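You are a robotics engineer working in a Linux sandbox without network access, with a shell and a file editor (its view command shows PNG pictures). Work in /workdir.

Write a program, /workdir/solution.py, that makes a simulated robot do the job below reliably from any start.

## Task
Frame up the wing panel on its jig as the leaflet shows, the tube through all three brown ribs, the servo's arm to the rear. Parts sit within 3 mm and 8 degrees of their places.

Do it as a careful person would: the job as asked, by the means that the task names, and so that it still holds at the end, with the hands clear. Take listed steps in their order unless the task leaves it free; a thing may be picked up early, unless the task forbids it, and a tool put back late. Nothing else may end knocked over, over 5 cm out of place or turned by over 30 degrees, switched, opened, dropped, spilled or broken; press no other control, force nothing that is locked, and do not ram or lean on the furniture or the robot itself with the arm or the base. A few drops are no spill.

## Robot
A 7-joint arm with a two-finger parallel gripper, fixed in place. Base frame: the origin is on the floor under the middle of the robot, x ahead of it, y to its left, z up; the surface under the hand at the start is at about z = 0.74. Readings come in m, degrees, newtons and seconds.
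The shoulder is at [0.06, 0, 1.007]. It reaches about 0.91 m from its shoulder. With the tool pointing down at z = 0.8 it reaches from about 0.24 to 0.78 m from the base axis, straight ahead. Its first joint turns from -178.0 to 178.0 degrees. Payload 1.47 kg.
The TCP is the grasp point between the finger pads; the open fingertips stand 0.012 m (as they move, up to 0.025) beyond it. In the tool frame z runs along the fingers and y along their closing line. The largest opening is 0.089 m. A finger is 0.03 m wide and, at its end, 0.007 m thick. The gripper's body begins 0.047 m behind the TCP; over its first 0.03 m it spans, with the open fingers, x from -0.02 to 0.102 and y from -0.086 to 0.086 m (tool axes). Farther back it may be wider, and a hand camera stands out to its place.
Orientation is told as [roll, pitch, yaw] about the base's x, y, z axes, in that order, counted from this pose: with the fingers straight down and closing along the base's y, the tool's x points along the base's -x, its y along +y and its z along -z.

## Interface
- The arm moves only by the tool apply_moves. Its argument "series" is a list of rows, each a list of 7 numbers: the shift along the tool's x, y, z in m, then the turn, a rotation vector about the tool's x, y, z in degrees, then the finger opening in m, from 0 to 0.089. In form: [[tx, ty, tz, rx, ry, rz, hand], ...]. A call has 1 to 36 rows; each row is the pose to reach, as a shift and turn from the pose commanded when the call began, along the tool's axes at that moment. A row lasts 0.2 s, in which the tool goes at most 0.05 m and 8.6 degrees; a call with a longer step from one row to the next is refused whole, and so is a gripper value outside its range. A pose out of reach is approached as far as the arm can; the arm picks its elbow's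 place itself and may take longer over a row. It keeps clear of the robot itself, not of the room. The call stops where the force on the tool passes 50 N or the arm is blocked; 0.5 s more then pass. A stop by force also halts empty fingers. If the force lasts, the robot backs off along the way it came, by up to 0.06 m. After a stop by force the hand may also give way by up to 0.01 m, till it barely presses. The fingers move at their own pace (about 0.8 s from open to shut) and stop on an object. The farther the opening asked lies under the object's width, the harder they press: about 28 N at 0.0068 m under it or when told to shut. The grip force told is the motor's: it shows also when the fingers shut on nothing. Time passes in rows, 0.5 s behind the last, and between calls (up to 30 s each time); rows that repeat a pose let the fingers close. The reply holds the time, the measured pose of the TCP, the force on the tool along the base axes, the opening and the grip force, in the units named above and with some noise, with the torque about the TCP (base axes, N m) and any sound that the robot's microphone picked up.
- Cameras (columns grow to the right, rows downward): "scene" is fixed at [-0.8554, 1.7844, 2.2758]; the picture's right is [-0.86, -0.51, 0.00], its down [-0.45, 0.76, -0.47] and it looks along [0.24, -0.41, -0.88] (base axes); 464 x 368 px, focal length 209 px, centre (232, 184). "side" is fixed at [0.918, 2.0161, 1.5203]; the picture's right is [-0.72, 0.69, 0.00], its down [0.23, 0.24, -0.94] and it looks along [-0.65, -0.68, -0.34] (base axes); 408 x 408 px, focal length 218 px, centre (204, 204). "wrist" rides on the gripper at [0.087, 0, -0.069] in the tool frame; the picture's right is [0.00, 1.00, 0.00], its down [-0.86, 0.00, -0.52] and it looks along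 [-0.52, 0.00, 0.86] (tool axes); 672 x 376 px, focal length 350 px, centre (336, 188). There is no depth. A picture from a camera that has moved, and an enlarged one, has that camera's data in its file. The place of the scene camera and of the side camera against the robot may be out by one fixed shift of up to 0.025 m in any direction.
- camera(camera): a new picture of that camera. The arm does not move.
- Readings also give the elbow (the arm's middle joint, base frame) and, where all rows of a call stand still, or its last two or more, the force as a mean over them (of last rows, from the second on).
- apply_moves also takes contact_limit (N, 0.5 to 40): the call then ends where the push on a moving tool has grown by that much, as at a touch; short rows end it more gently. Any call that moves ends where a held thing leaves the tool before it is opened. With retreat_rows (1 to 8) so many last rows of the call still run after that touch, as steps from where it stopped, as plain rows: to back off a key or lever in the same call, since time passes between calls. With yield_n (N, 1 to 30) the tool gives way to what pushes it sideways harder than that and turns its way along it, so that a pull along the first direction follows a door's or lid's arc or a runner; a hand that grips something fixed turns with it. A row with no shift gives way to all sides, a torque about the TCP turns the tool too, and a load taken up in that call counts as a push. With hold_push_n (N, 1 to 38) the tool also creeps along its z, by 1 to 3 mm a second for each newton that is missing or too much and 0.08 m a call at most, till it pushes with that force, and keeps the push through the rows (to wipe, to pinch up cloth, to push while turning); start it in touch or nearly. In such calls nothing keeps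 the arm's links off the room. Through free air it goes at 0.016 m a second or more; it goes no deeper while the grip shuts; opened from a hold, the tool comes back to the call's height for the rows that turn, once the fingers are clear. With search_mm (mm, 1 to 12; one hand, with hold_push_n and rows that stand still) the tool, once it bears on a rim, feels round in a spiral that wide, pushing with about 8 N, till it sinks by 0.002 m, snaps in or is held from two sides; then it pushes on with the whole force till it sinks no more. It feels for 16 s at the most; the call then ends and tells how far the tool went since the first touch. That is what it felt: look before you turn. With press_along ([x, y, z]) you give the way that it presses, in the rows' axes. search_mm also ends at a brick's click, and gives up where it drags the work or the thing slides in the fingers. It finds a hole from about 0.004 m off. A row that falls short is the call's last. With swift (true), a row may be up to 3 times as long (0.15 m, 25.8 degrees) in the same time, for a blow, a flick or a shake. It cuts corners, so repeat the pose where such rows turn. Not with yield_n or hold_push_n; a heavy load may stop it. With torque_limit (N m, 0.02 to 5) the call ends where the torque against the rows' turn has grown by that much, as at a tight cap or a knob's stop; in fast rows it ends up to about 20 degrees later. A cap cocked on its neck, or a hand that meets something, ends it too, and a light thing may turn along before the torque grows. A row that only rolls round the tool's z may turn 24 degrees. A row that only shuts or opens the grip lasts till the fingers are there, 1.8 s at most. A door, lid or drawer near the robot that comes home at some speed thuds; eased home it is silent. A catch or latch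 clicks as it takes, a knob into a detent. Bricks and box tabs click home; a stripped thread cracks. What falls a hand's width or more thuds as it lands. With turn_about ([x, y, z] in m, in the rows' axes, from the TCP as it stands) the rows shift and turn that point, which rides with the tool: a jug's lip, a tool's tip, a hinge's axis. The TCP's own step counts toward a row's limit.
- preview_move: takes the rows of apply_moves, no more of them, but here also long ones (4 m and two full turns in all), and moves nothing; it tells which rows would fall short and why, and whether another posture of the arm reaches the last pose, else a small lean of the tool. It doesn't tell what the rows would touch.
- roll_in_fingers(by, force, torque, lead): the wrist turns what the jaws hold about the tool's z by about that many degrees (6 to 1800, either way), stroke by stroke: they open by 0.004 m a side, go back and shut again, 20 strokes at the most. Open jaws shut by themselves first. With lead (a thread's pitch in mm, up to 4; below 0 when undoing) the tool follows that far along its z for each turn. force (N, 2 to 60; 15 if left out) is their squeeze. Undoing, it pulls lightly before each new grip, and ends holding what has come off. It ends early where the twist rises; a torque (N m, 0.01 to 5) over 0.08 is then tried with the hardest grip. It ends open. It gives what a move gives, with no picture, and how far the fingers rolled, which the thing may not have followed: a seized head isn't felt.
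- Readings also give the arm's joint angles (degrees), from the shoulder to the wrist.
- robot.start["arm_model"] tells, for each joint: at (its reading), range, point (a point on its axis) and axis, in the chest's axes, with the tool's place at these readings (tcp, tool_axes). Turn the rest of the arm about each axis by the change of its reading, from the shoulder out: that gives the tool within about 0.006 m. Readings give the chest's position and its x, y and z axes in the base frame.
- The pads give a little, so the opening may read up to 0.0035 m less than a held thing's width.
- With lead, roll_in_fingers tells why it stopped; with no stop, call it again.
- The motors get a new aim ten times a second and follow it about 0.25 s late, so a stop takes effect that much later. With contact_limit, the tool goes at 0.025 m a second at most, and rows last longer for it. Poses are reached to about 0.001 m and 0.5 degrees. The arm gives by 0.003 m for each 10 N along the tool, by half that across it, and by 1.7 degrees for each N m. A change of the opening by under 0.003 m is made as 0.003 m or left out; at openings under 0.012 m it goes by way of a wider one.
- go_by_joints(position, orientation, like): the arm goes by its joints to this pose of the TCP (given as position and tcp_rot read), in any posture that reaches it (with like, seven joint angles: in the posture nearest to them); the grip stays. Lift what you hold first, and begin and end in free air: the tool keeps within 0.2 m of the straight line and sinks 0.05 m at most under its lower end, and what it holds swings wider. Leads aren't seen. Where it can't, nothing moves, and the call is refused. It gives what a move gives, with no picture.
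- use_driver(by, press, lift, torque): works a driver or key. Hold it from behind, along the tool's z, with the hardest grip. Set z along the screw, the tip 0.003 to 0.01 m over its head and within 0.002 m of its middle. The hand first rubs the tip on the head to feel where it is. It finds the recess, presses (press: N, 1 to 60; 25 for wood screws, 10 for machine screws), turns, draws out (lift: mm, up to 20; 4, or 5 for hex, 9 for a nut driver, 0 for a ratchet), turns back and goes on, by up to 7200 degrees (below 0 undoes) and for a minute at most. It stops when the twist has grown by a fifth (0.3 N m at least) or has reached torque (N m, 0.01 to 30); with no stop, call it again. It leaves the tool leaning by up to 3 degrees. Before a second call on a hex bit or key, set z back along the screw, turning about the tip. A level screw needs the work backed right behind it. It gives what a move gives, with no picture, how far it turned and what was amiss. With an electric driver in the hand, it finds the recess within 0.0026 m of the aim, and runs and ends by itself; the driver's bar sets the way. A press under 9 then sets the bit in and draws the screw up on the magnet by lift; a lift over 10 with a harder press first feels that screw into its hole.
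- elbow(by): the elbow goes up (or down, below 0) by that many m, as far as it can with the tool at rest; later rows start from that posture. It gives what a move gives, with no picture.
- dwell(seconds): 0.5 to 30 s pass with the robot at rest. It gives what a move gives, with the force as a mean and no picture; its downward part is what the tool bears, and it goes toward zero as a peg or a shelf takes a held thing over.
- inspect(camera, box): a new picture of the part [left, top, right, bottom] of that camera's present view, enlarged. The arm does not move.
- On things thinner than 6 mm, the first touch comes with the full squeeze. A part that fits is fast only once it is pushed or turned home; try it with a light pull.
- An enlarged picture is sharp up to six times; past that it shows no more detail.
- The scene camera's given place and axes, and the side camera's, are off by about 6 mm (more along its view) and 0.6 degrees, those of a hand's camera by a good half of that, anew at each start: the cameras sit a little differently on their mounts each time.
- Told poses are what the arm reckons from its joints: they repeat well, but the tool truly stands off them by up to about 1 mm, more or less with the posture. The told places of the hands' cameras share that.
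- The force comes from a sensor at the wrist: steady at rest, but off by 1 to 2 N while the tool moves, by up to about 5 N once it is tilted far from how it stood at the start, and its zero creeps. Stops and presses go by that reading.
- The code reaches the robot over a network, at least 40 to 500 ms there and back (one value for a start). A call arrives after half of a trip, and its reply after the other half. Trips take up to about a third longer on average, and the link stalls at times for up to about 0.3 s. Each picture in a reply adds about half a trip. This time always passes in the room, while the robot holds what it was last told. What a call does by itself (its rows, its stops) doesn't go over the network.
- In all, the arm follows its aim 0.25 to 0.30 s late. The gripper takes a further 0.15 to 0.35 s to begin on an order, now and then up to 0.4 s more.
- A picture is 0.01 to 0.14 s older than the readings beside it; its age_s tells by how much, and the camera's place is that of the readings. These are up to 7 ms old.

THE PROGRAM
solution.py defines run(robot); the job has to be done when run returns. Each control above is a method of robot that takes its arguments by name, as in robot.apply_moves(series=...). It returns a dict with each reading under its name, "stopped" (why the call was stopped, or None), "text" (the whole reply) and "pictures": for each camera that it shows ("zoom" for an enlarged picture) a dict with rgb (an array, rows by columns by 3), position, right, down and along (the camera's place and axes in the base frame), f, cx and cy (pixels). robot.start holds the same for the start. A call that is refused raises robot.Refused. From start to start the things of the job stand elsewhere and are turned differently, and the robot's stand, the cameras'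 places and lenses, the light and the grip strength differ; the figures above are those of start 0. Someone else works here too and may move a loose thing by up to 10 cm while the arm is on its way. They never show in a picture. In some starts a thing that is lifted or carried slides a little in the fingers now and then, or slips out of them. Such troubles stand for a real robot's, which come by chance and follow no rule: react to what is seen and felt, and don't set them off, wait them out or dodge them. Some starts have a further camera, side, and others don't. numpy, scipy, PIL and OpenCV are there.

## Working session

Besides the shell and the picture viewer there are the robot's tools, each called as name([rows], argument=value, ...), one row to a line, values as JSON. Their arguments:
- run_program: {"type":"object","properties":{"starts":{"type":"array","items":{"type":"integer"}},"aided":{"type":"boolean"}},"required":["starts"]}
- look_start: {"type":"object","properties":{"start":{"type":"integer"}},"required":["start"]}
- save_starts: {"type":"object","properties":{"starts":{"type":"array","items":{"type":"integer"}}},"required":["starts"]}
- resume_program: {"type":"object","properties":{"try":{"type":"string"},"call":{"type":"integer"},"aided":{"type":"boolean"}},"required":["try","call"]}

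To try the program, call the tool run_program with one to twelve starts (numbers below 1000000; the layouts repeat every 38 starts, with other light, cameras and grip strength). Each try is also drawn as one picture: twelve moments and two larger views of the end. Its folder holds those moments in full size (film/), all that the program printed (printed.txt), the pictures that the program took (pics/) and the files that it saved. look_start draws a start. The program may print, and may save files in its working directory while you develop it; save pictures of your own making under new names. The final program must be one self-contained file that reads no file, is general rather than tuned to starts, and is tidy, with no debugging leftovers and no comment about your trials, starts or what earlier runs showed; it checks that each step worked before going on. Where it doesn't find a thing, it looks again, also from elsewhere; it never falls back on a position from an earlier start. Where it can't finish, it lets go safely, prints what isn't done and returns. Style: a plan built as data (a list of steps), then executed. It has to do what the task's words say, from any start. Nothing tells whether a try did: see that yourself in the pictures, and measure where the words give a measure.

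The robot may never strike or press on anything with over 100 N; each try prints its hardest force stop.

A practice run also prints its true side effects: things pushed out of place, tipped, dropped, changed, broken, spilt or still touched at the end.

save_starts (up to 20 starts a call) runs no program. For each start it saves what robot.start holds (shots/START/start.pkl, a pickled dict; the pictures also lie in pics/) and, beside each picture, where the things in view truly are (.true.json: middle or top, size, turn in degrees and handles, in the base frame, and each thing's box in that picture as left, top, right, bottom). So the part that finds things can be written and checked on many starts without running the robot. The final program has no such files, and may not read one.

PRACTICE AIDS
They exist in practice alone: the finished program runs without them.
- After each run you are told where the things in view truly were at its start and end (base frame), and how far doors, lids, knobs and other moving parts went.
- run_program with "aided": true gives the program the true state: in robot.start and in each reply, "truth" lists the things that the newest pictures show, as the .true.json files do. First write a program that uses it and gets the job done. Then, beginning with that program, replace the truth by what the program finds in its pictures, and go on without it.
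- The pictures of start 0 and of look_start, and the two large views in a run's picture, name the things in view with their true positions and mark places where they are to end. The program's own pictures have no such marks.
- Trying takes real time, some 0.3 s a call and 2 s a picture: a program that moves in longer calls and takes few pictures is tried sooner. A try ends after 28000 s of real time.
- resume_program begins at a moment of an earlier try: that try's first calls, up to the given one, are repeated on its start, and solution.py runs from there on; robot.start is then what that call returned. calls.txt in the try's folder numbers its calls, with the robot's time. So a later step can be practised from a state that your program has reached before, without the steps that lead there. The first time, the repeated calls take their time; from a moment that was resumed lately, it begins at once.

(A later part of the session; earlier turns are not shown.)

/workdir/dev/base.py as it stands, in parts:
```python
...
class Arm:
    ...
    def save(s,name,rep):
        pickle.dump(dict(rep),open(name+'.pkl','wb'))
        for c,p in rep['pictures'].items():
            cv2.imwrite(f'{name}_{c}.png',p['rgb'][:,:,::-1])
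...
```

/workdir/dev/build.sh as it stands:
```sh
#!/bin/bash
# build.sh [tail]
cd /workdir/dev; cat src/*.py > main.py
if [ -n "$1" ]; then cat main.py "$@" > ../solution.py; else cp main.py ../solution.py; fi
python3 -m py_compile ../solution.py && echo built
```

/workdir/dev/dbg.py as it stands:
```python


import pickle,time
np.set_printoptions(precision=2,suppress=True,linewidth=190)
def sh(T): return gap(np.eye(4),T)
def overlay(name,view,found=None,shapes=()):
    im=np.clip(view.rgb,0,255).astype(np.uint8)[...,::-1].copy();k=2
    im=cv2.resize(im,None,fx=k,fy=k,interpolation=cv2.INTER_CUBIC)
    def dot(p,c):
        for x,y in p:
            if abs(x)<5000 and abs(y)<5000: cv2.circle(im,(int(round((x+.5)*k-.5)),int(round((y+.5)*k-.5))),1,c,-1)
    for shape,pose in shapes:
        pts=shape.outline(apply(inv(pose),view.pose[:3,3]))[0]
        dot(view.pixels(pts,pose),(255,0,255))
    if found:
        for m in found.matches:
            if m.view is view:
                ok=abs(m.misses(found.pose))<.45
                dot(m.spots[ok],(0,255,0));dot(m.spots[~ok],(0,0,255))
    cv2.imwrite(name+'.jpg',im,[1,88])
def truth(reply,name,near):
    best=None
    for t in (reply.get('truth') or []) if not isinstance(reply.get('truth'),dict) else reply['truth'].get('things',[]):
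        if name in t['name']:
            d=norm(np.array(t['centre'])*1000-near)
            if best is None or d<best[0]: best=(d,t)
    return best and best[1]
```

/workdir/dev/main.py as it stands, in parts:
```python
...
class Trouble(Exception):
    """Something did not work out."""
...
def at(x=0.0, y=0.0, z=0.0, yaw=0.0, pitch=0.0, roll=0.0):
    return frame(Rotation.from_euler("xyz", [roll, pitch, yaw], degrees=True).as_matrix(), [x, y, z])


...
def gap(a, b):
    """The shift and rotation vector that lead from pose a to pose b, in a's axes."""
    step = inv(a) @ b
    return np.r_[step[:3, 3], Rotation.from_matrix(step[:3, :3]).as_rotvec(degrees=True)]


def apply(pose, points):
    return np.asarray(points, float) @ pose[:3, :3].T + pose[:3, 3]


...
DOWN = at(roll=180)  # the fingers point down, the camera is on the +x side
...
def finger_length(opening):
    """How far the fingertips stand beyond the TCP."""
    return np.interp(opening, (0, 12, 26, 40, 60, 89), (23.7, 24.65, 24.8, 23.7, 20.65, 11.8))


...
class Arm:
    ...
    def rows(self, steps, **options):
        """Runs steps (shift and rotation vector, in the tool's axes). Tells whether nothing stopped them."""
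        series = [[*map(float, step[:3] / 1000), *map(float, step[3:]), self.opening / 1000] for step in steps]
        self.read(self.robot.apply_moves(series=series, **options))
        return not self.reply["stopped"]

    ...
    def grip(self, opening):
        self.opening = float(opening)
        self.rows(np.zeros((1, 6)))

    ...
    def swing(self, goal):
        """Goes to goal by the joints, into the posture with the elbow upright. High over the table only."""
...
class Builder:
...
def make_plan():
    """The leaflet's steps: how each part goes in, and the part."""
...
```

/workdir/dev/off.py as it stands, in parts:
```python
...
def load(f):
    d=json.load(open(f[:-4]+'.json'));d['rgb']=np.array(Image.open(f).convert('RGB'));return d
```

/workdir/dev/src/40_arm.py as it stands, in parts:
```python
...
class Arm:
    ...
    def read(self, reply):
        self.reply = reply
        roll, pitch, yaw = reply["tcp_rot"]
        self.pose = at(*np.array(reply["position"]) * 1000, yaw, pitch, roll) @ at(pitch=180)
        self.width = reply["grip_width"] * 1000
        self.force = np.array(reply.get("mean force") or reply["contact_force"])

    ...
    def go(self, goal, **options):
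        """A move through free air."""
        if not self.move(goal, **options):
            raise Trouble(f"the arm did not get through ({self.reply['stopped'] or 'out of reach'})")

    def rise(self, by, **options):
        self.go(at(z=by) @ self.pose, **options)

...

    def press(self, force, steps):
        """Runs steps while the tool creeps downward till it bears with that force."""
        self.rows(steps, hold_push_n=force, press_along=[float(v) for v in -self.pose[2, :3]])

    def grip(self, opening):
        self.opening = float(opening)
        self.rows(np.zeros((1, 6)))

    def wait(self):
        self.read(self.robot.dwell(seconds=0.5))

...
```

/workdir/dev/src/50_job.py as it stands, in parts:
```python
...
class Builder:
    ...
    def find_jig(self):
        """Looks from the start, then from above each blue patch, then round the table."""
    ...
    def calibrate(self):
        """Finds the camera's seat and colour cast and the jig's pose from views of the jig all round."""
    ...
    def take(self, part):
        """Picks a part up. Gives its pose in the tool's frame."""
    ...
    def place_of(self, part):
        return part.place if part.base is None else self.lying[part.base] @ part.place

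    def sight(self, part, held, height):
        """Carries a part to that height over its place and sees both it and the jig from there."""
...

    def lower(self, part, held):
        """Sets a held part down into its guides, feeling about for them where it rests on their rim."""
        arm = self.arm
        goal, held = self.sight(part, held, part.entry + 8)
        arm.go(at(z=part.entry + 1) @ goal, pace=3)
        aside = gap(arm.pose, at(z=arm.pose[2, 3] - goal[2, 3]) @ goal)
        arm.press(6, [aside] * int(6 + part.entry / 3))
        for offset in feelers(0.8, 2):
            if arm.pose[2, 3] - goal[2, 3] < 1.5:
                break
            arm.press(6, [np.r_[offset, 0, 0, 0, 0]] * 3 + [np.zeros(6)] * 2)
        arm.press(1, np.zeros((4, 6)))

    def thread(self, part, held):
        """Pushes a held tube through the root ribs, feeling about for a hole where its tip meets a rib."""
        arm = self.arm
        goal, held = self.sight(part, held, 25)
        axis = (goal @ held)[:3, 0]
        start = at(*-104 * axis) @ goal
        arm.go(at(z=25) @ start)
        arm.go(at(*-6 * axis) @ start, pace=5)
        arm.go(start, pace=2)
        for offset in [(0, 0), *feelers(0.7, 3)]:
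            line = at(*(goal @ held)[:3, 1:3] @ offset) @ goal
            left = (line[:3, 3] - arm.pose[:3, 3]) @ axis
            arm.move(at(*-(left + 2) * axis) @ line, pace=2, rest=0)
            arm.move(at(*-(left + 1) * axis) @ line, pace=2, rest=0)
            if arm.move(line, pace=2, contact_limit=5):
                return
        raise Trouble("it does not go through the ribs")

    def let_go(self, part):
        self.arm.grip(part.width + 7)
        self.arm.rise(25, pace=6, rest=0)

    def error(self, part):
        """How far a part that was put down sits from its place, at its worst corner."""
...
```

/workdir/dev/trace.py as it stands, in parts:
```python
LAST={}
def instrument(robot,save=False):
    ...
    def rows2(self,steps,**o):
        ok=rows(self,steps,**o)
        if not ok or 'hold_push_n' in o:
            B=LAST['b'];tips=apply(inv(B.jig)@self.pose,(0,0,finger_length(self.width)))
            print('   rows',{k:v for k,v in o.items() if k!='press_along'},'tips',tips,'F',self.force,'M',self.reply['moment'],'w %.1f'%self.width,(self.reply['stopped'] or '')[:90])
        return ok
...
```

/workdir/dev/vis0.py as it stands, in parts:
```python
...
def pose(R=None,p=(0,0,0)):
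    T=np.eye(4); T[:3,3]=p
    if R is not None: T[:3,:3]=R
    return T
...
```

run_program(starts=[0])

```text
start 0: the program ran to its end; ended at 87 s after 68 calls; force stops 0; side effects: none; picture: runs/015_start0/film.png
truly, at the start (base frame, m): tall slotted spar middle [0.5, -0.316, 0.757], turned 0.0 degrees; root rib middle [0.411, 0.248, 0.761], turned -90.0 degrees; root rib middle [0.576, 0.211, 0.761], turned -90.0 degrees; root rib middle [0.411, 0.137, 0.761], turned -90.0 degrees; wing rib middle [0.411, 0.285, 0.761], turned -90.0 degrees; wing rib middle [0.411, 0.211, 0.761], turned -90.0 degrees; wing rib middle [0.411, 0.174, 0.761], turned -90.0 degrees; wing rib middle [0.576, 0.285, 0.761], turned -90.0 degrees; wing rib middle [0.576, 0.248, 0.761], turned -90.0 degrees; wing rib middle [0.576, 0.174, 0.761], turned -90.0 degrees; carbon joiner tube middle [0.37, 0.02, 0.761], turned -90.0 degrees; carbon top spar middle [0.5, -0.384, 0.762], turned 0.0 degrees; leading edge strip middle [0.5, -0.418, 0.766], turned 0.0 degrees; trailing edge strip middle [0.5, -0.464, 0.763], turned 0.0 degrees; sunscreen middle [0.365, 0.535, 0.781], turned -100.0 degrees; wing jig middle [0.52, -0.09, 0.759], turned -90.0 degrees
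truly, at the end (base frame, m): tall slotted spar middle [0.5, -0.316, 0.757], turned 0.0 degrees; root rib middle [0.576, 0.211, 0.761], turned -90.0 degrees; wing rib middle [0.411, 0.285, 0.761], turned -90.0 degrees; wing rib middle [0.576, 0.285, 0.761], turned -90.0 degrees; wing rib middle [0.576, 0.174, 0.761], turned -90.0 degrees; carbon top spar middle [0.5, -0.384, 0.762], turned 0.0 degrees; leading edge strip middle [0.5, -0.418, 0.766], turned 0.0 degrees; trailing edge strip middle [0.5, -0.464, 0.763], turned 0.0 degrees; wing jig middle [0.52, -0.09, 0.759], turned -90.0 degrees; green kit board middle [0.5, -0.09, 0.751], turned -90.0 degrees; wing panel leaflet middle [0.811, -0.043, 0.873], turned -88.0 degrees
04, -0.01, -0.01] 61.5
step 0 0 -1 [-0.06 20.15  2.03] [ 0.01 -0.15  0.12] [0.1, -0.2, 0.1] [0.01, 0.01, -0.01] 62.7
step 0 0.3 0 [-0.06 20.15  2.03] [ 0.03 -0.17  0.12] [-0.1, -0.2, 0.0] [0.03, -0.02, -0.02] 63.9
step 0 0.3 0 [-0.06 20.15  2.03] [ 0.02 -0.17  0.1 ] [0.1, 0.0, 0.1] [0.0, 0.01, -0.01] 65.1
step 0 0.3 0 [ 0.64 19.55  2.13] [-0.02 -0.24  0.08] [0.0, -0.2, 0.1] [0.03, 0.0, -0.01] 66.3
step 0 0.3 0 [ 0.64 19.55  2.23] [-0.03 -0.23  0.08] [0.0, -0.3, 0.2] [0.04, -0.01, -0.01] 67.5
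step 0 0.3 0 [-0.26 18.95  2.33] [ 0.01 -0.27  0.07] [0.0, -0.3, 0.1] [0.04, 0.0, -0.02] 68.7
step 0 -0.3 0 [-0.26 18.95  2.33] [ 0.04 -0.29  0.07] [0.0, -0.2, 0.0] [0.02, -0.01, -0.02] 70.0
step 0 -0.3 0 [ 0.44 19.55  1.93] [-0.05 -0.32  0.06] [-0.1, -0.3, 0.1] [0.04, -0.02, -0.02] 71.2
step 0 -0.3 0 [ 0.44 19.55  2.03] [-0.09 -0.34  0.11] [-0.1, -0.3, 0.0] [0.03, -0.03, -0.02] 72.4
step 0 -0.3 0 [ 0.04 20.35  2.23] [-0.13 -0.3   0.05] [-0.1, -0.2, 0.0] [0.03, -0.02, -0.02] 73.6
step 0 -0.3 0 [ 0.04 20.25  2.23] [-0.11 -0.29  0.04] [-0.1, -0.3, 0.1] [0.04, -0.04, -0.01] 74.8
step 0.3 0 0 [ 0.04 20.25  2.23] [-0.09 -0.3   0.04] [-0.1, -0.3, 0.1] [0.03, -0.03, -0.02] 76.0
step 0.3 0 0 [ 1.14 20.65  2.23] [-0.07 -0.25  0.02] [-0.1, -0.3, 0.0] [0.04, -0.03, -0.01] 77.2
step 0.3 0 0 [ 1.14 20.55  2.33] [-0.07 -0.27 -0.01] [-0.1, -0.2, 0.0] [0.03, -0.02, -0.01] 78.4
step 0.3 0 0 [ 1.14 20.55  2.33] [-0.08 -0.28  0.02] [-0.1, -0.2, -0.1] [0.03, -0.02, -0.01] 79.7
step 0.3 0 0 [ 1.14 19.75  2.13] [ 0.03 -0.16  0.13] [0.0, -0.2, 0.2] [0.02, -0.01, -0.01] 80.9
step -0.3 0 0 [ 1.14 19.75  2.23] [ 0.05 -0.18  0.15] [0.1, -0.2, 0.1] [0.02, 0.0, -0.01] 82.1
step -0.3 0 0 [ 0.94 20.85  2.13] [ 0.   -0.22  0.11] [0.0, -0.2, 0.2] [0.03, -0.01, -0.01] 83.3
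step -0.3 0 0 [ 0.94 20.75  2.03] [ 0.02 -0.24  0.16] [0.0, -0.3, 0.1] [0.04, -0.01, 0.0] 84.5
step -0.3 0 0 [ 0.94 20.75  2.13] [ 0.02 -0.23  0.14] [0.0, -0.3, 0.2] [0.05, -0.02, 0.0] 85.7
step -0.3 0 0 [-0.16 20.25  2.23] [-0.03 -0.33  0.16] [0.0, -0.4, 0.2] [0.05, -0.01, -0.01] 86.9
time: 86.9
position: [0.5186, -0.0703, 0.7878]
tcp_rot: [0.0, -0.1, 179.9]
contact_force: [0.0, -0.4, 0.2]
mean force: [-0.03, -0.33, 0.16]
moment: [0.05, -0.01, -0.01]
grip_width: 0.0045
gripper_force: 0.1
joint angles: [-2.1, 16.2, -6.5, 129.7, 3.2, 34.4, -10.9]
elbow: [0.191, -0.0111, 1.2741]
joints allow a turn about the tool's z of: [220.0, -210.0]
chest position: [-0.0, 0.0, 1.0071]
chest axes: [[1.0, 0.0, 0.0], [0.0, 1.0, 0.0], [0.0, 0.0, 1.0]]
```

```bash
cd /workdir/runs/015_start0; head -18 printed.txt
```

```text
above [-0.7  20.05  3.14] [ 0.  -0.2  0.3] [0.0, -0.2, 0.3] [0.03, -0.01, 0.0] 44.9
again [ 0.5  19.55  3.04] [-0.13 -0.31  0.16] [-0.2, -0.4, 0.1] [0.06, -0.04, -0.01] 46.1
again [-0.21 20.55  3.34] [-0.12 -0.07  0.19] [0.0, -0.2, 0.2] [0.03, -0.01, -0.01] 47.3
step 0 0 2 [-0.3  20.45  1.34] [ 0.02 -0.19  0.15] [0.0, -0.4, 0.2] [0.05, 0.0, -0.01] 48.5
step 0 0 2 [ 0.29 20.35 -0.11] [-0.71 -0.26  2.43] [-0.6, -0.3, 2.8] [0.07, -0.01, -0.01] 50.4
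step 0 0 0 [ 0.29 20.35 -0.11] [-0.66 -0.26  2.81] [-0.7, -0.2, 2.9] [0.06, -0.02, -0.01] 51.6
step 0 0 0 [ 0.29 20.35 -0.11] [-0.67 -0.26  2.79] [-0.6, -0.3, 2.7] [0.06, 0.0, 0.0] 52.8
step 0 0 1 [ 0.29 20.35 -0.11] [-1.79 -0.09  4.86] [-1.8, 0.0, 5.1] [0.06, 0.04, -0.01] 54.0
step 0 0 1 [ 0.29 20.35 -0.11] [-2.77  0.08  6.78] [-3.0, 0.3, 7.2] [0.03, 0.02, -0.01] 55.3
step 0 0 0 [ 0.29 20.35 -0.11] [-2.94  0.1   7.19] [-2.9, 0.1, 7.1] [0.06, 0.04, -0.01] 56.5
step 0 0 -1 [ 0.29 20.35 -0.11] [-1.96 -0.08  5.07] [-2.0, 0.0, 5.1] [0.05, 0.0, -0.02] 57.7
step 0 0 -1 [ 0.29 20.35 -0.11] [-0.92 -0.2   3.03] [-1.0, -0.2, 3.0] [0.05, -0.02, -0.01] 58.9
step 0 0 -1 [ 0.14 20.35  0.11] [-0.04 -0.27  0.97] [-0.3, 0.0, 1.9] [0.04, -0.02, 0.0] 60.2
step 0 0 -1 [ 0.14 20.35  1.13] [ 0.   -0.28  0.16] [0.0, -0.3, 0.2] [0.04, -0.01, -0.01] 61.5
step 0 0 -1 [-0.06 20.15  2.03] [ 0.01 -0.15  0.12] [0.1, -0.2, 0.1] [0.01, 0.01, -0.01] 62.7
step 0 0.3 0 [-0.06 20.15  2.03] [ 0.03 -0.17  0.12] [-0.1, -0.2, 0.0] [0.03, -0.02, -0.02] 63.9
step 0 0.3 0 [-0.06 20.15  2.03] [ 0.02 -0.17  0.1 ] [0.1, 0.0, 0.1] [0.0, 0.01, -0.01] 65.1
step 0 0.3 0 [ 0.64 19.55  2.13] [-0.02 -0.24  0.08] [0.0, -0.2, 0.1] [0.03, 0.0, -0.01] 66.3
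```

```bash
cd /workdir/dev; cat > t5.py <<'EOF'

def run(robot):
    plan=make_plan()
    b=Builder(robot,[p for _,p in plan]);a=b.arm
    J=at(520,-90,761)
    a.swing(J@at(0,0,80)@DOWN)
    a.grip(5)
    P0=a.pose.copy();cmd=np.zeros(3);log=[]
    def step(v,n=1):
        v=np.array(v,float)
        a.rows([np.r_[v*k/n,0,0,0] for k in range(1,n+1)]);cmd[:]+=v
        log.append(np.r_[cmd,gap(P0,a.pose),a.reply['joint angles']])
    for ax in range(3):
        e=np.eye(3)[ax]
        for k in range(16): step(e*.2)
        for k in range(16): step(-e*.2)
    rng=np.random.default_rng(0)
    for k in range(40):
        v=rng.normal(0,6,3);step(v,2);step(-v,2)
    for k in range(12):
        step((0,0,-12),3)
        for j in range(4): step((0,0,3),2)
    np.save('log.npy',np.array(log))
EOF
./build.sh dbg.py t5.py
```

```text
built
```

run_program(starts=[0])

```text
start 0: the program ran to its end; ended at 229 s after 239 calls; force stops 0; side effects: none; picture: runs/016_start0/film.png
truly, at the start (base frame, m): tall slotted spar middle [0.5, -0.316, 0.757], turned 0.0 degrees; root rib middle [0.411, 0.248, 0.761], turned -90.0 degrees; root rib middle [0.576, 0.211, 0.761], turned -90.0 degrees; root rib middle [0.411, 0.137, 0.761], turned -90.0 degrees; wing rib middle [0.411, 0.285, 0.761], turned -90.0 degrees; wing rib middle [0.411, 0.211, 0.761], turned -90.0 degrees; wing rib middle [0.411, 0.174, 0.761], turned -90.0 degrees; wing rib middle [0.576, 0.285, 0.761], turned -90.0 degrees; wing rib middle [0.576, 0.248, 0.761], turned -90.0 degrees; wing rib middle [0.576, 0.174, 0.761], turned -90.0 degrees; carbon joiner tube middle [0.37, 0.02, 0.761], turned -90.0 degrees; carbon top spar middle [0.5, -0.384, 0.762], turned 0.0 degrees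; leading edge strip middle [0.5, -0.418, 0.766], turned 0.0 degrees; trailing edge strip middle [0.5, -0.464, 0.763], turned 0.0 degrees; sunscreen middle [0.365, 0.535, 0.781], turned -100.0 degrees; wing jig middle [0.52, -0.09, 0.759], turned -90.0 degrees
truly, at the end (base frame, m): tall slotted spar middle [0.5, -0.316, 0.757], turned 0.0 degrees; low slotted spar middle [0.5, -0.35, 0.755], turned 0.0 degrees; root rib middle [0.576, 0.211, 0.761], turned -90.0 degrees; root rib middle [0.411, 0.137, 0.761], turned -90.0 degrees; wing rib middle [0.411, 0.285, 0.761], turned -90.0 degrees; wing rib middle [0.576, 0.285, 0.761], turned -90.0 degrees; wing rib middle [0.576, 0.174, 0.761], turned -90.0 degrees; carbon joiner tube middle [0.37, 0.02, 0.761], turned -90.0 degrees; wing servo middle [0.384, -0.258, 0.764], turned 70.0 degrees; carbon top spar middle [0.5, -0.384, 0.762], turned 0.0 degrees; leading edge strip middle [0.5, -0.418, 0.766], turned 0.0 degrees; trailing edge strip middle [0.5, -0.464, 0.763], turned 0.0 degrees; wing jig middle [0.52, -0.09, 0.759], turned -90.0 degrees; green kit board middle [0.5, -0.09, 0.751], turned -90.0 degrees; wing panel leaflet middle [0.811, -0.043, 0.873], turned -88.0 degrees
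```

```bash
cd /workdir/runs/016_start0; python3 -c "
import numpy as np,matplotlib
matplotlib.use('Agg');import matplotlib.pyplot as p
L=np.load('log.npy')
f,ax=p.subplots(3,1,figsize=(11,7))
for i in range(3):
    ax[0].plot(L[:96,i],'--',color='rgb'[i]);ax[0].plot(L[:96,3+i],'.-',color='rgb'[i])
    ax[1].plot((L[:,3+i]-L[:,i])[96:176],'.-',color='rgb'[i])
    ax[2].plot((L[:,3+i]-L[:,i])[176:],'.-',color='rgb'[i])
p.tight_layout();p.savefig('/tmp/p.png',dpi=80)
" || python3 -c "
import numpy as np
np.set_printoptions(precision=2,suppress=True,linewidth=200)
L=np.load('/workdir/runs/016_start0/log.npy')
print(L[:64,[0,1,3,4,5,9,10,11,12,13,14,15]])
E=L[:,3:6]-L[:,:3]
print(E[96:176].mean(0),E[96:176].std(0));print(E[176:196])
"
```

```text
[[  0.2    0.    -0.    -0.1   -0.   -13.8   10.     2.8  127.2   -0.8   42.6  -10.4 ]
 [  0.4    0.     0.     0.    -0.   -13.8   10.     2.8  127.2   -0.8   42.6  -10.4 ]
 [  0.6    0.    -0.    -0.1   -0.   -13.8   10.     2.8  127.2   -0.8   42.6  -10.4 ]
 [  0.8    0.     0.     0.    -0.   -13.8   10.     2.8  127.2   -0.8   42.6  -10.4 ]
 [  1.     0.     0.4    0.9   -0.2  -13.8   10.2    2.8  127.1   -0.8   42.6  -10.4 ]
 [  1.2    0.     0.5    0.7   -0.2  -13.8   10.2    2.8  127.1   -0.8   42.6  -10.4 ]
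 [  1.4    0.     1.1    0.1   -0.1  -13.8   10.3    2.8  126.9   -0.8   42.7  -10.3 ]
 [  1.6    0.     1.1    0.1   -0.1  -13.8   10.3    2.8  126.9   -0.8   42.7  -10.3 ]
 [  1.8    0.     1.1    0.1   -0.1  -13.8   10.3    2.8  126.9   -0.8   42.7  -10.3 ]
 [  2.     0.     1.1    0.1   -0.1  -13.8   10.3    2.8  126.9   -0.8   42.7  -10.3 ]
 [  2.2    0.     1.1    0.1   -0.1  -13.8   10.3    2.8  126.9   -0.8   42.7  -10.3 ]
 [  2.4    0.     1.1    0.1   -0.1  -13.8   10.3    2.8  126.9   -0.8   42.7  -10.3 ]
 [  2.6    0.     2.6    0.5   -0.19 -13.8   10.5    2.8  126.6   -0.8   42.7  -10.3 ]
 [  2.8    0.     2.5    0.5   -0.19 -13.8   10.5    2.8  126.6   -0.8   42.7  -10.3 ]
 [  3.     0.     2.5    0.5   -0.19 -13.8   10.5    2.8  126.6   -0.8   42.7  -10.3 ]
 [  3.2    0.     2.5    0.5   -0.19 -13.8   10.5    2.8  126.6   -0.8   42.7  -10.3 ]
 [  3.     0.     2.5    0.5   -0.19 -13.8   10.5    2.8  126.6   -0.8   42.7  -10.3 ]
 [  2.8    0.     2.5    0.5   -0.19 -13.8   10.5    2.8  126.6   -0.8   42.7  -10.3 ]
 [  2.6    0.     2.5    0.5   -0.19 -13.8   10.5    2.8  126.6   -0.8   42.7  -10.3 ]
 [  2.4    0.     2.5    0.5   -0.19 -13.8   10.5    2.8  126.6   -0.8   42.7  -10.3 ]
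 [  2.2    0.     1.     0.2   -0.1  -13.7   10.3    2.8  126.9   -0.8   42.6  -10.3 ]
 [  2.     0.     1.1    0.2   -0.1  -13.7   10.3    2.8  126.9   -0.8   42.7  -10.3 ]
 [  1.8    0.     1.1    0.2   -0.1  -13.7   10.3    2.8  126.9   -0.8   42.7  -10.3 ]
 [  1.6    0.     1.1    0.2   -0.1  -13.7   10.3    2.8  126.9   -0.8   42.7  -10.3 ]
 [  1.4    0.     1.1    0.3   -0.1  -13.7   10.3    2.8  126.9   -0.8   42.7  -10.3 ]
 [  1.2    0.     1.1    0.2   -0.1  -13.7   10.3    2.8  126.9   -0.8   42.7  -10.3 ]
 [  1.     0.     0.3    0.7   -0.1  -13.8   10.1    2.8  127.1   -0.8   42.6  -10.4 ]
 [  0.8    0.     0.4    0.7   -0.1  -13.8   10.2    2.8  127.1   -0.8   42.6  -10.4 ]
 [  0.6    0.     0.4    0.6   -0.1  -13.8   10.1    2.8  127.1   -0.8   42.6  -10.4 ]
 [  0.4    0.     0.4    0.7   -0.1  -13.8   10.2    2.8  127.1   -0.8   42.6  -10.4 ]
 [  0.2    0.     0.4    0.6   -0.1  -13.8   10.1    2.8  127.1   -0.8   42.6  -10.4 ]
 [  0.     0.    -0.9    0.3   -0.1  -13.8    9.9    2.8  127.4   -0.8   42.5  -10.4 ]
 [  0.     0.2   -0.9    0.3   -0.   -13.8    9.9    2.8  127.4   -0.8   42.5  -10.4 ]
 [  0.     0.4   -0.6    1.4   -0.1  -13.8   10.     2.7  127.2   -0.8   42.6  -10.5 ]
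 [  0.     0.6   -0.5    1.1   -0.1  -13.8   10.     2.8  127.2   -0.8   42.6  -10.5 ]
 [  0.     0.8   -0.5    1.1   -0.1  -13.8   10.     2.8  127.2   -0.8   42.6  -10.5 ]
 [  0.     1.    -0.5    1.1   -0.1  -13.8   10.     2.8  127.2   -0.8   42.6  -10.5 ]
 [  0.     1.2   -0.5    1.1   -0.1  -13.8   10.     2.8  127.2   -0.8   42.6  -10.5 ]
 [  0.     1.4   -0.6    2.1    0.   -13.9   10.     2.7  127.2   -0.8   42.6  -10.6 ]
 [  0.     1.6   -0.6    2.1   -0.1  -13.9   10.     2.7  127.2   -0.8   42.6  -10.6 ]
 [  0.     1.8   -0.6    2.1   -0.1  -13.9   10.     2.7  127.2   -0.8   42.6  -10.6 ]
 [  0.     2.    -0.5    2.1   -0.1  -13.9   10.     2.7  127.2   -0.8   42.6  -10.6 ]
 [  0.     2.2   -0.6    2.1   -0.1  -13.9   10.     2.7  127.2   -0.8   42.6  -10.6 ]
 [  0.     2.4   -0.09   2.9   -0.1  -14.    10.1    2.7  127.1   -0.8   42.6  -10.7 ]
 [  0.     2.6   -0.09   2.8   -0.1  -14.    10.1    2.7  127.1   -0.8   42.6  -10.7 ]
 [  0.     2.8   -0.09   2.7   -0.1  -14.    10.1    2.7  127.1   -0.8   42.6  -10.7 ]
 [  0.     3.    -0.09   2.8   -0.1  -14.    10.1    2.7  127.1   -0.8   42.6  -10.7 ]
 [  0.     3.2   -0.09   2.8   -0.1  -14.    10.1    2.7  127.1   -0.8   42.6  -10.7 ]
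 [  0.     3.    -0.09   2.7   -0.1  -14.    10.1    2.7  127.1   -0.8   42.6  -10.7 ]
 [  0.     2.8   -0.09   2.8   -0.1  -14.    10.1    2.7  127.1   -0.8   42.6  -10.7 ]
 [  0.     2.6   -0.09   2.7   -0.1  -14.    10.1    2.7  127.1   -0.8   42.6  -10.7 ]
 [  0.     2.4   -0.09   2.8   -0.1  -14.    10.1    2.7  127.1   -0.8   42.6  -10.7 ]
 [  0.     2.2   -0.09   2.8   -0.1  -14.    10.1    2.7  127.1   -0.8   42.6  -10.7 ]
 [  0.     2.    -0.09   2.7   -0.1  -14.    10.1    2.7  127.1   -0.8   42.6  -10.7 ]
 [  0.     1.8   -0.7    1.9   -0.3  -13.9   10.     2.7  127.3   -0.8   42.6  -10.6 ]
 [  0.     1.6   -0.7    2.    -0.3  -13.9   10.     2.7  127.2   -0.8   42.6  -10.6 ]
 [  0.     1.4   -0.7    2.    -0.3  -13.9   10.     2.7  127.2   -0.8   42.6  -10.6 ]
 [  0.     1.2   -0.7    2.    -0.3  -13.9   10.     2.7  127.2   -0.8   42.6  -10.6 ]
 [  0.     1.    -0.7    2.    -0.3  -13.9   10.     2.7  127.2   -0.8   42.6  -10.6 ]
 [  0.     0.8   -0.4    0.5   -0.1  -13.8   10.     2.8  127.2   -0.8   42.6  -10.4 ]
 [  0.     0.6   -0.4    0.6   -0.1  -13.8   10.     2.8  127.2   -0.8   42.6  -10.5 ]
 [  0.     0.4   -0.4    0.6   -0.1  -13.8   10.     2.8  127.2   -0.8   42.6  -10.5 ]
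 [  0.     0.2   -0.4    0.6   -0.1  -13.8   10.     2.8  127.2   -0.8   42.6  -10.5 ]
 [  0.     0.    -0.4    0.6   -0.1  -13.8   10.     2.8  127.2   -0.8   42.6  -10.5 ]]
[-0.49  0.31 -0.19] [0.28 0.31 0.29]
[[-0.25  0.22 -0.8 ]
 [-0.27  0.02 -0.  ]
 [-0.38  0.01 -0.4 ]
 [-0.09  0.01 -0.4 ]
 [-0.5  -0.1  -0.1 ]
 [-0.26  1.02  0.  ]
 [-0.36  0.62 -0.8 ]
 [-0.38  0.61 -0.2 ]
 [-0.19  0.71 -0.3 ]
 [-0.5   0.6  -0.1 ]
 [-0.66  0.32 -0.2 ]
 [-0.57  0.52 -0.3 ]
 [-0.28  0.51 -0.4 ]
 [-0.39  0.61 -0.2 ]
 [-0.2   0.5  -0.5 ]
 [-0.66  0.42  0.2 ]
 [-0.37  0.62  0.4 ]
 [-0.18  0.31 -0.2 ]
 [-0.29  0.01  0.1 ]
 [ 0.1   0.4  -0.1 ]]Traceback (most recent call last):
  File "<string>", line 2, in <module>
    import numpy as np,matplotlib
ModuleNotFoundError: No module named 'matplotlib'
```

```bash
cd /workdir/dev; python3 - <<'EOF'
import re
p='src/50_job.py';s=open(p).read()
a=s.index("    def lower(self, part, held):");b=s.index("    def thread(self")
s=s[:a]+'''    def sink(self, goal):
        """Lowers the tool to goal, giving way sideways, till something bears it. Tells how high it stays."""
        arm, zero = self.arm, self.arm.force
        while True:
            left, push = goal[:3, 3] - arm.pose[:3, 3], arm.force - zero
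            if push[2] > 5 + 3 * (left[2] < -2) or left[2] > 3:
                break
            aside = 0.15 * push[:2] if norm(push) > 1 else 0.6 * left[:2]
            arm.nudge((*aside, -2 if push[2] < 3 else -1.2))
        arm.nudge(push * (0.15, 0.15, 0.5))
        return -left[2]

    def lower(self, part, held):
        """Sets a held part down into its guides, feeling about for them where it rests on their rim."""
        arm = self.arm
        goal, held = self.sight(part, held, part.entry + 8)
        for x, y in [(0, 0), (0.7, 0), (-0.7, 0), (0, 0.8), (0, -0.8), (1.4, 0), (-1.4, 0), (0, 1.6), (0, -1.6)]:
            aim = goal @ held @ at(x, y) @ inv(held)
            arm.go(at(z=part.entry + 3) @ aim, pace=3)
            arm.go(at(z=part.entry + 1) @ aim, rest=2)
            if self.sink(aim) < 2.5:
                return
            arm.rise(2)
        raise Trouble("it does not go into its place")

'''+s[b:]
open(p,'w').write(s)
p='src/40_arm.py';s=open(p).read()
a=s.index("    def press(self");b=s.index("    def grip(self")
s=s[:a]+'''    def nudge(self, shift):
        """Shifts the tool's aim a little, in the base's axes, and lets the force settle."""
        if not self.rows([np.r_[shift @ self.pose[:3, :3], 0, 0, 0]] * 3):
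            raise Trouble(f"the arm was stopped ({self.reply['stopped']})")

'''+s[b:]
open(p,'w').write(s)
p='trace.py';s=open(p).read()
s=s.replace("if not ok or 'hold_push_n' in o:","if not ok or sys._getframe(1).f_code.co_name=='nudge':")
open(p,'w').write(s)
EOF
cat > t4.py <<'EOF'

def run(robot):
    sys.stdout=open('log.txt','w',buffering=1)
    instrument(robot)
    plan=make_plan()
    b=Builder(robot,[p for _,p in plan]);a=b.arm;LAST['b']=b
    b.find_jig();b.calibrate();print('JIG',sh(b.jig),sh(b.eye.mounting))
    a.swing(b.jig@at(0,0,120)@DOWN)
    for act,p in plan:
        print(p.name,a.reply['time'])
        try:
            held=b.take(p);act(b,p,held);b.let_go(p)
            print('   ERR %.1f'%b.error(p),gap(b.place_of(p),b.lying[p]))
        except Trouble as t:
            print('   TROUBLE',t,'tips',apply(inv(b.jig)@a.pose,(0,0,finger_length(a.width))),a.reply['time'],a.width)
            if 'left' in str(t) or 'slip' in str(t) or 'get through' in str(t):
                print(a.reply['text'][:300]);a.wait();r=robot.camera(camera='wrist')
                a.rise(100);r=robot.camera(camera='wrist')
                sys.stdout=sys.__stdout__
                return
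            b.let_go(p)
    sys.stdout=sys.__stdout__
EOF
./build.sh dbg.py trace.py t4.py
```

```text
built
```

run_program(starts=[5,6,7,8,9,10], aided=true)

```text
start 5: the program ran to its end; ended at 1192 s after 878 calls; force stops 0; side effects: none; picture: runs/017_start5/film.png
truly, at the start (base frame, m): tall slotted spar middle [0.6, -0.316, 0.757], turned 0.0 degrees; low slotted spar middle [0.6, -0.35, 0.755], turned 0.0 degrees; root rib middle [0.511, 0.248, 0.761], turned -90.0 degrees; root rib middle [0.676, 0.211, 0.761], turned -90.0 degrees; root rib middle [0.511, 0.137, 0.761], turned -90.0 degrees; wing rib middle [0.511, 0.285, 0.761], turned -90.0 degrees; wing rib middle [0.511, 0.211, 0.761], turned -90.0 degrees; wing rib middle [0.511, 0.174, 0.761], turned -90.0 degrees; wing rib middle [0.676, 0.285, 0.761], turned -90.0 degrees; wing rib middle [0.676, 0.248, 0.761], turned -90.0 degrees; wing rib middle [0.676, 0.174, 0.761], turned -90.0 degrees; carbon joiner tube middle [0.47, 0.02, 0.761], turned -90.0 degrees; servo mount middle [0.422, -0.116, 0.759], turned -63.0 degrees; wing servo middle [0.425, 0.088, 0.764], turned 120.0 degrees; carbon top spar middle [0.6, -0.384, 0.762], turned 0.0 degrees; leading edge strip middle [0.6, -0.418, 0.766], turned 0.0 degrees
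truly, at the end (base frame, m): tall slotted spar middle [0.585, -0.091, 0.769], turned -90.0 degrees; low slotted spar middle [0.655, -0.091, 0.767], turned -90.0 degrees; root rib middle [0.617, -0.011, 0.773], turned -90.0 degrees; root rib middle [0.617, 0.029, 0.773], turned -90.0 degrees; wing rib middle [0.617, -0.211, 0.773], turned -90.0 degrees; wing rib middle [0.617, -0.13, 0.773], turned -90.0 degrees; wing rib middle [0.617, -0.051, 0.773], turned -90.0 degrees; wing rib middle [0.617, -0.251, 0.773], turned -90.0 degrees; wing rib middle [0.617, -0.171, 0.773], turned -90.0 degrees; wing rib middle [0.617, -0.091, 0.773], turned -90.0 degrees; carbon joiner tube middle [0.607, 0.052, 0.772], turned -90.0 degrees; servo mount middle [0.618, -0.15, 0.771], turned -90.0 degrees; wing servo middle [0.62, -0.15, 0.779], turned -90.0 degrees; carbon top spar middle [0.584, -0.092, 0.783], turned -90.0 degrees; leading edge strip middle [0.549, -0.091, 0.768], turned -90.0 degrees; trailing edge strip middle [0.692, -0.091, 0.765], turned -90.0 degrees
truly, parts that move: teal mailer front wall turns from 90 (shut) to 0 (open) degrees: 0 at the start, 0 to 0 on the way, 0 at the end

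start 6: the program ran to its end; ended at 1498 s after 922 calls; force stops 0; side effects: none; picture: runs/017_start6/film.png
truly, at the start (base frame, m): tall slotted spar middle [0.55, -0.366, 0.757], turned 0.0 degrees; low slotted spar middle [0.55, -0.4, 0.755], turned 0.0 degrees; root rib middle [0.461, 0.198, 0.761], turned -90.0 degrees; root rib middle [0.626, 0.161, 0.761], turned -90.0 degrees; root rib middle [0.461, 0.087, 0.761], turned -90.0 degrees; wing rib middle [0.461, 0.235, 0.761], turned -90.0 degrees; wing rib middle [0.461, 0.161, 0.761], turned -90.0 degrees; wing rib middle [0.461, 0.124, 0.761], turned -90.0 degrees; wing rib middle [0.626, 0.235, 0.761], turned -90.0 degrees; wing rib middle [0.626, 0.198, 0.761], turned -90.0 degrees; wing rib middle [0.626, 0.124, 0.761], turned -90.0 degrees; carbon joiner tube middle [0.42, -0.03, 0.761], turned -90.0 degrees; servo mount middle [0.381, -0.22, 0.759], turned -170.0 degrees; wing servo middle [0.415, -0.314, 0.764], turned -111.0 degrees; carbon top spar middle [0.55, -0.434, 0.762], turned 0.0 degrees; leading edge strip middle [0.55, -0.468, 0.766], turned 0.0 degrees
truly, at the end (base frame, m): tall slotted spar middle [0.535, -0.141, 0.769], turned -90.0 degrees; low slotted spar middle [0.605, -0.141, 0.767], turned -90.0 degrees; root rib middle [0.567, -0.061, 0.773], turned -90.0 degrees; root rib middle [0.567, -0.021, 0.773], turned -90.0 degrees; root rib middle [0.566, 0.019, 0.773], turned -90.0 degrees; wing rib middle [0.567, -0.261, 0.773], turned -90.0 degrees; wing rib middle [0.567, -0.181, 0.773], turned -90.0 degrees; wing rib middle [0.567, -0.101, 0.773], turned -90.0 degrees; wing rib middle [0.567, -0.301, 0.773], turned -90.0 degrees;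 wing rib middle [0.567, -0.221, 0.773], turned -90.0 degrees; wing rib middle [0.567, -0.141, 0.773], turned -90.0 degrees; carbon joiner tube middle [0.557, 0.002, 0.772], turned -90.0 degrees; servo mount middle [0.57, -0.201, 0.771], turned -89.0 degrees; wing servo middle [0.383, -0.225, 0.764], turned -169.0 degrees; carbon top spar middle [0.535, -0.14, 0.783], turned -90.0 degrees; leading edge strip middle [0.499, -0.141, 0.768], turned -90.0 degrees

start 7: the program ran to its end; ended at 1097 s after 802 calls; force stops 0; side effects: none; picture: runs/017_start7/film.png
truly, at the start (base frame, m): tall slotted spar middle [0.65, -0.266, 0.757], turned 0.0 degrees; low slotted spar middle [0.65, -0.3, 0.755], turned 0.0 degrees; root rib middle [0.561, 0.298, 0.761], turned -90.0 degrees; root rib middle [0.726, 0.261, 0.761], turned -90.0 degrees; root rib middle [0.561, 0.187, 0.761], turned -90.0 degrees; wing rib middle [0.561, 0.335, 0.761], turned -90.0 degrees; wing rib middle [0.561, 0.261, 0.761], turned -90.0 degrees; wing rib middle [0.561, 0.224, 0.761], turned -90.0 degrees; wing rib middle [0.726, 0.335, 0.761], turned -90.0 degrees; wing rib middle [0.726, 0.298, 0.761], turned -90.0 degrees; wing rib middle [0.726, 0.224, 0.761], turned -90.0 degrees; carbon joiner tube middle [0.52, 0.07, 0.761], turned -90.0 degrees; servo mount middle [0.512, -0.1, 0.759], turned -15.0 degrees; wing servo middle [0.529, -0.215, 0.764], turned -153.0 degrees; carbon top spar middle [0.65, -0.334, 0.762], turned 0.0 degrees; leading edge strip middle [0.65, -0.368, 0.766], turned 0.0 degrees
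truly, at the end (base frame, m): tall slotted spar middle [0.635, -0.041, 0.769], turned -90.0 degrees; low slotted spar middle [0.705, -0.041, 0.767], turned -90.0 degrees; root rib middle [0.667, 0.039, 0.773], turned -90.0 degrees; root rib middle [0.667, 0.079, 0.773], turned -90.0 degrees; root rib middle [0.667, 0.119, 0.773], turned -90.0 degrees; wing rib middle [0.667, -0.161, 0.773], turned -90.0 degrees; wing rib middle [0.667, -0.081, 0.773], turned -90.0 degrees; wing rib middle [0.667, -0.001, 0.773], turned -90.0 degrees; wing rib middle [0.667, -0.201, 0.773], turned -90.0 degrees; wing rib middle [0.667, -0.121, 0.773], turned -90.0 degrees; wing rib middle [0.667, -0.041, 0.773], turned -90.0 degrees; carbon joiner tube middle [0.657, 0.101, 0.772], turned -90.0 degrees; servo mount middle [0.515, -0.099, 0.759], turned -15.0 degrees; wing servo middle [0.513, -0.103, 0.767], turned 165.0 degrees; carbon top spar middle [0.635, -0.042, 0.783], turned -90.0 degrees; leading edge strip middle [0.599, -0.041, 0.768], turned -90.0 degrees

start 8: the program ran to its end; ended at 366 s after 291 calls; force stops 0; side effects: none; picture: runs/017_start8/film.png
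truly, at the start (base frame, m): tall slotted spar middle [0.6, -0.316, 0.757], turned 0.0 degrees; low slotted spar middle [0.6, -0.35, 0.755], turned 0.0 degrees; root rib middle [0.511, 0.248, 0.761], turned -90.0 degrees; root rib middle [0.676, 0.211, 0.761], turned -90.0 degrees; root rib middle [0.511, 0.137, 0.761], turned -90.0 degrees; wing rib middle [0.511, 0.285, 0.761], turned -90.0 degrees; wing rib middle [0.511, 0.211, 0.761], turned -90.0 degrees; wing rib middle [0.511, 0.174, 0.761], turned -90.0 degrees; wing rib middle [0.676, 0.285, 0.761], turned -90.0 degrees; wing rib middle [0.676, 0.248, 0.761], turned -90.0 degrees; wing rib middle [0.676, 0.174, 0.761], turned -90.0 degrees; carbon joiner tube middle [0.47, 0.02, 0.761], turned -90.0 degrees; servo mount middle [0.456, -0.159, 0.759], turned -139.0 degrees; wing servo middle [0.461, -0.247, 0.764], turned 46.0 degrees; carbon top spar middle [0.6, -0.384, 0.762], turned 0.0 degrees; leading edge strip middle [0.6, -0.418, 0.766], turned 0.0 degrees
truly, at the end (base frame, m): tall slotted spar middle [0.582, -0.092, 0.778], turned -90.0 degrees; low slotted spar middle [0.654, -0.09, 0.767], turned -90.0 degrees; root rib middle [0.511, 0.248, 0.761], turned -90.0 degrees; root rib middle [0.676, 0.211, 0.761], turned -90.0 degrees; root rib middle [0.58, 0.093, 0.773], turned -90.0 degrees; wing rib middle [0.511, 0.285, 0.761], turned -90.0 degrees; wing rib middle [0.511, 0.211, 0.761], turned -90.0 degrees; wing rib middle [0.511, 0.174, 0.761], turned -90.0 degrees; wing rib middle [0.676, 0.285, 0.761], turned -90.0 degrees; wing rib middle [0.676, 0.248, 0.761], turned -90.0 degrees; wing rib middle [0.676, 0.174, 0.761], turned -90.0 degrees; carbon joiner tube middle [0.47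, 0.02, 0.761], turned -90.0 degrees; servo mount middle [0.457, -0.159, 0.759], turned -139.0 degrees; wing servo middle [0.461, -0.247, 0.764], turned 46.0 degrees; carbon top spar middle [0.6, -0.384, 0.762], turned 0.0 degrees; leading edge strip middle [0.6, -0.418, 0.766], turned 0.0 degrees

start 9: the program ran to its end; ended at 1005 s after 860 calls; force stops 0; side effects: none; picture: runs/017_start9/film.png
truly, at the start (base frame, m): tall slotted spar middle [0.55, -0.216, 0.757], turned 0.0 degrees; low slotted spar middle [0.55, -0.25, 0.755], turned 0.0 degrees; root rib middle [0.461, 0.237, 0.761], turned -90.0 degrees; wing rib middle [0.461, 0.385, 0.761], turned -90.0 degrees; wing rib middle [0.461, 0.311, 0.761], turned -90.0 degrees; carbon joiner tube middle [0.42, 0.12, 0.761], turned -90.0 degrees; servo mount middle [0.382, 0.037, 0.759], turned 2.0 degrees; carbon top spar middle [0.55, -0.284, 0.762], turned 0.0 degrees; leading edge strip middle [0.55, -0.318, 0.766], turned 0.0 degrees; trailing edge strip middle [0.55, -0.364, 0.763], turned 0.0 degrees; wing jig middle [0.57, 0.01, 0.759], turned -90.0 degrees; green kit board middle [0.55, 0.01, 0.751], turned -90.0 degrees
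truly, at the end (base frame, m): tall slotted spar middle [0.535, 0.01, 0.769], turned -90.0 degrees; low slotted spar middle [0.605, 0.009, 0.767], turned -90.0 degrees; root rib middle [0.567, 0.09, 0.773], turned -90.0 degrees; root rib middle [0.567, 0.129, 0.773], turned -90.0 degrees; root rib middle [0.568, 0.169, 0.773], turned -90.0 degrees; wing rib middle [0.566, -0.11, 0.773], turned -90.0 degrees; wing rib middle [0.567, -0.03, 0.773], turned -90.0 degrees; wing rib middle [0.567, 0.05, 0.773], turned -90.0 degrees; wing rib middle [0.567, -0.07, 0.773], turned -90.0 degrees; wing rib middle [0.567, 0.01, 0.773], turned -90.0 degrees; carbon joiner tube middle [0.558, 0.151, 0.772], turned -90.0 degrees; servo mount middle [0.571, -0.05, 0.771], turned -90.0 degrees; wing servo middle [0.336, 0.101, 0.746], turned 166.0 degrees; carbon top spar middle [0.535, 0.01, 0.783], turned -90.0 degrees; leading edge strip middle [0.499, 0.01, 0.768], turned -90.0 degrees; trailing edge strip middle [0.642, 0.01, 0.765], turned -90.0 degrees

start 10: the program ran to its end; ended at 2102 s after 1715 calls; force stops 0; side effects: none; picture: runs/017_start10/film.png
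truly, at the start (base frame, m): tall slotted spar middle [0.55, -0.166, 0.757], turned 0.0 degrees; low slotted spar middle [0.55, -0.2, 0.755], turned 0.0 degrees; root rib middle [0.461, 0.398, 0.761], turned -90.0 degrees; root rib middle [0.626, 0.361, 0.761], turned -90.0 degrees; root rib middle [0.461, 0.287, 0.761], turned -90.0 degrees; wing rib middle [0.461, 0.435, 0.761], turned -90.0 degrees; wing rib middle [0.461, 0.361, 0.761], turned -90.0 degrees; wing rib middle [0.461, 0.324, 0.761], turned -90.0 degrees; wing rib middle [0.626, 0.435, 0.761], turned -90.0 degrees; wing rib middle [0.626, 0.398, 0.761], turned -90.0 degrees; wing rib middle [0.626, 0.324, 0.761], turned -90.0 degrees; carbon joiner tube middle [0.42, 0.17, 0.761], turned -90.0 degrees; servo mount middle [0.415, 0.021, 0.759], turned 0.0 degrees; wing servo middle [0.418, -0.07, 0.764], turned -90.0 degrees; carbon top spar middle [0.55, -0.234, 0.762], turned 0.0 degrees; leading edge strip middle [0.55, -0.268, 0.766], turned 0.0 degrees
truly, at the end (base frame, m): tall slotted spar middle [0.529, 0.018, 0.769], turned -91.0 degrees; low slotted spar middle [0.599, 0.018, 0.767], turned -91.0 degrees; root rib middle [0.563, 0.098, 0.773], turned -91.0 degrees; root rib middle [0.564, 0.138, 0.773], turned -91.0 degrees; root rib middle [0.564, 0.178, 0.773], turned -91.0 degrees; wing rib middle [0.568, -0.102, 0.781], turned -90.0 degrees; wing rib middle [0.568, -0.022, 0.782], turned -90.0 degrees; wing rib middle [0.54, 0.05, 0.783], turned -1.0 degrees; wing rib middle [0.58, -0.142, 0.78], turned -90.0 degrees; wing rib middle [0.578, -0.062, 0.782], turned -90.0 degrees; wing rib middle [0.584, 0.017, 0.782], turned -91.0 degrees; carbon joiner tube middle [0.557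, 0.226, 0.767], turned -94.0 degrees; servo mount middle [0.565, -0.002, 0.771], turned -92.0 degrees; wing servo middle [0.414, 0.022, 0.764], turned 0.0 degrees; carbon top spar middle [0.531, 0.062, 0.791], turned -90.0 degrees; leading edge strip middle [0.494, 0.059, 0.775], turned -88.0 degrees
```

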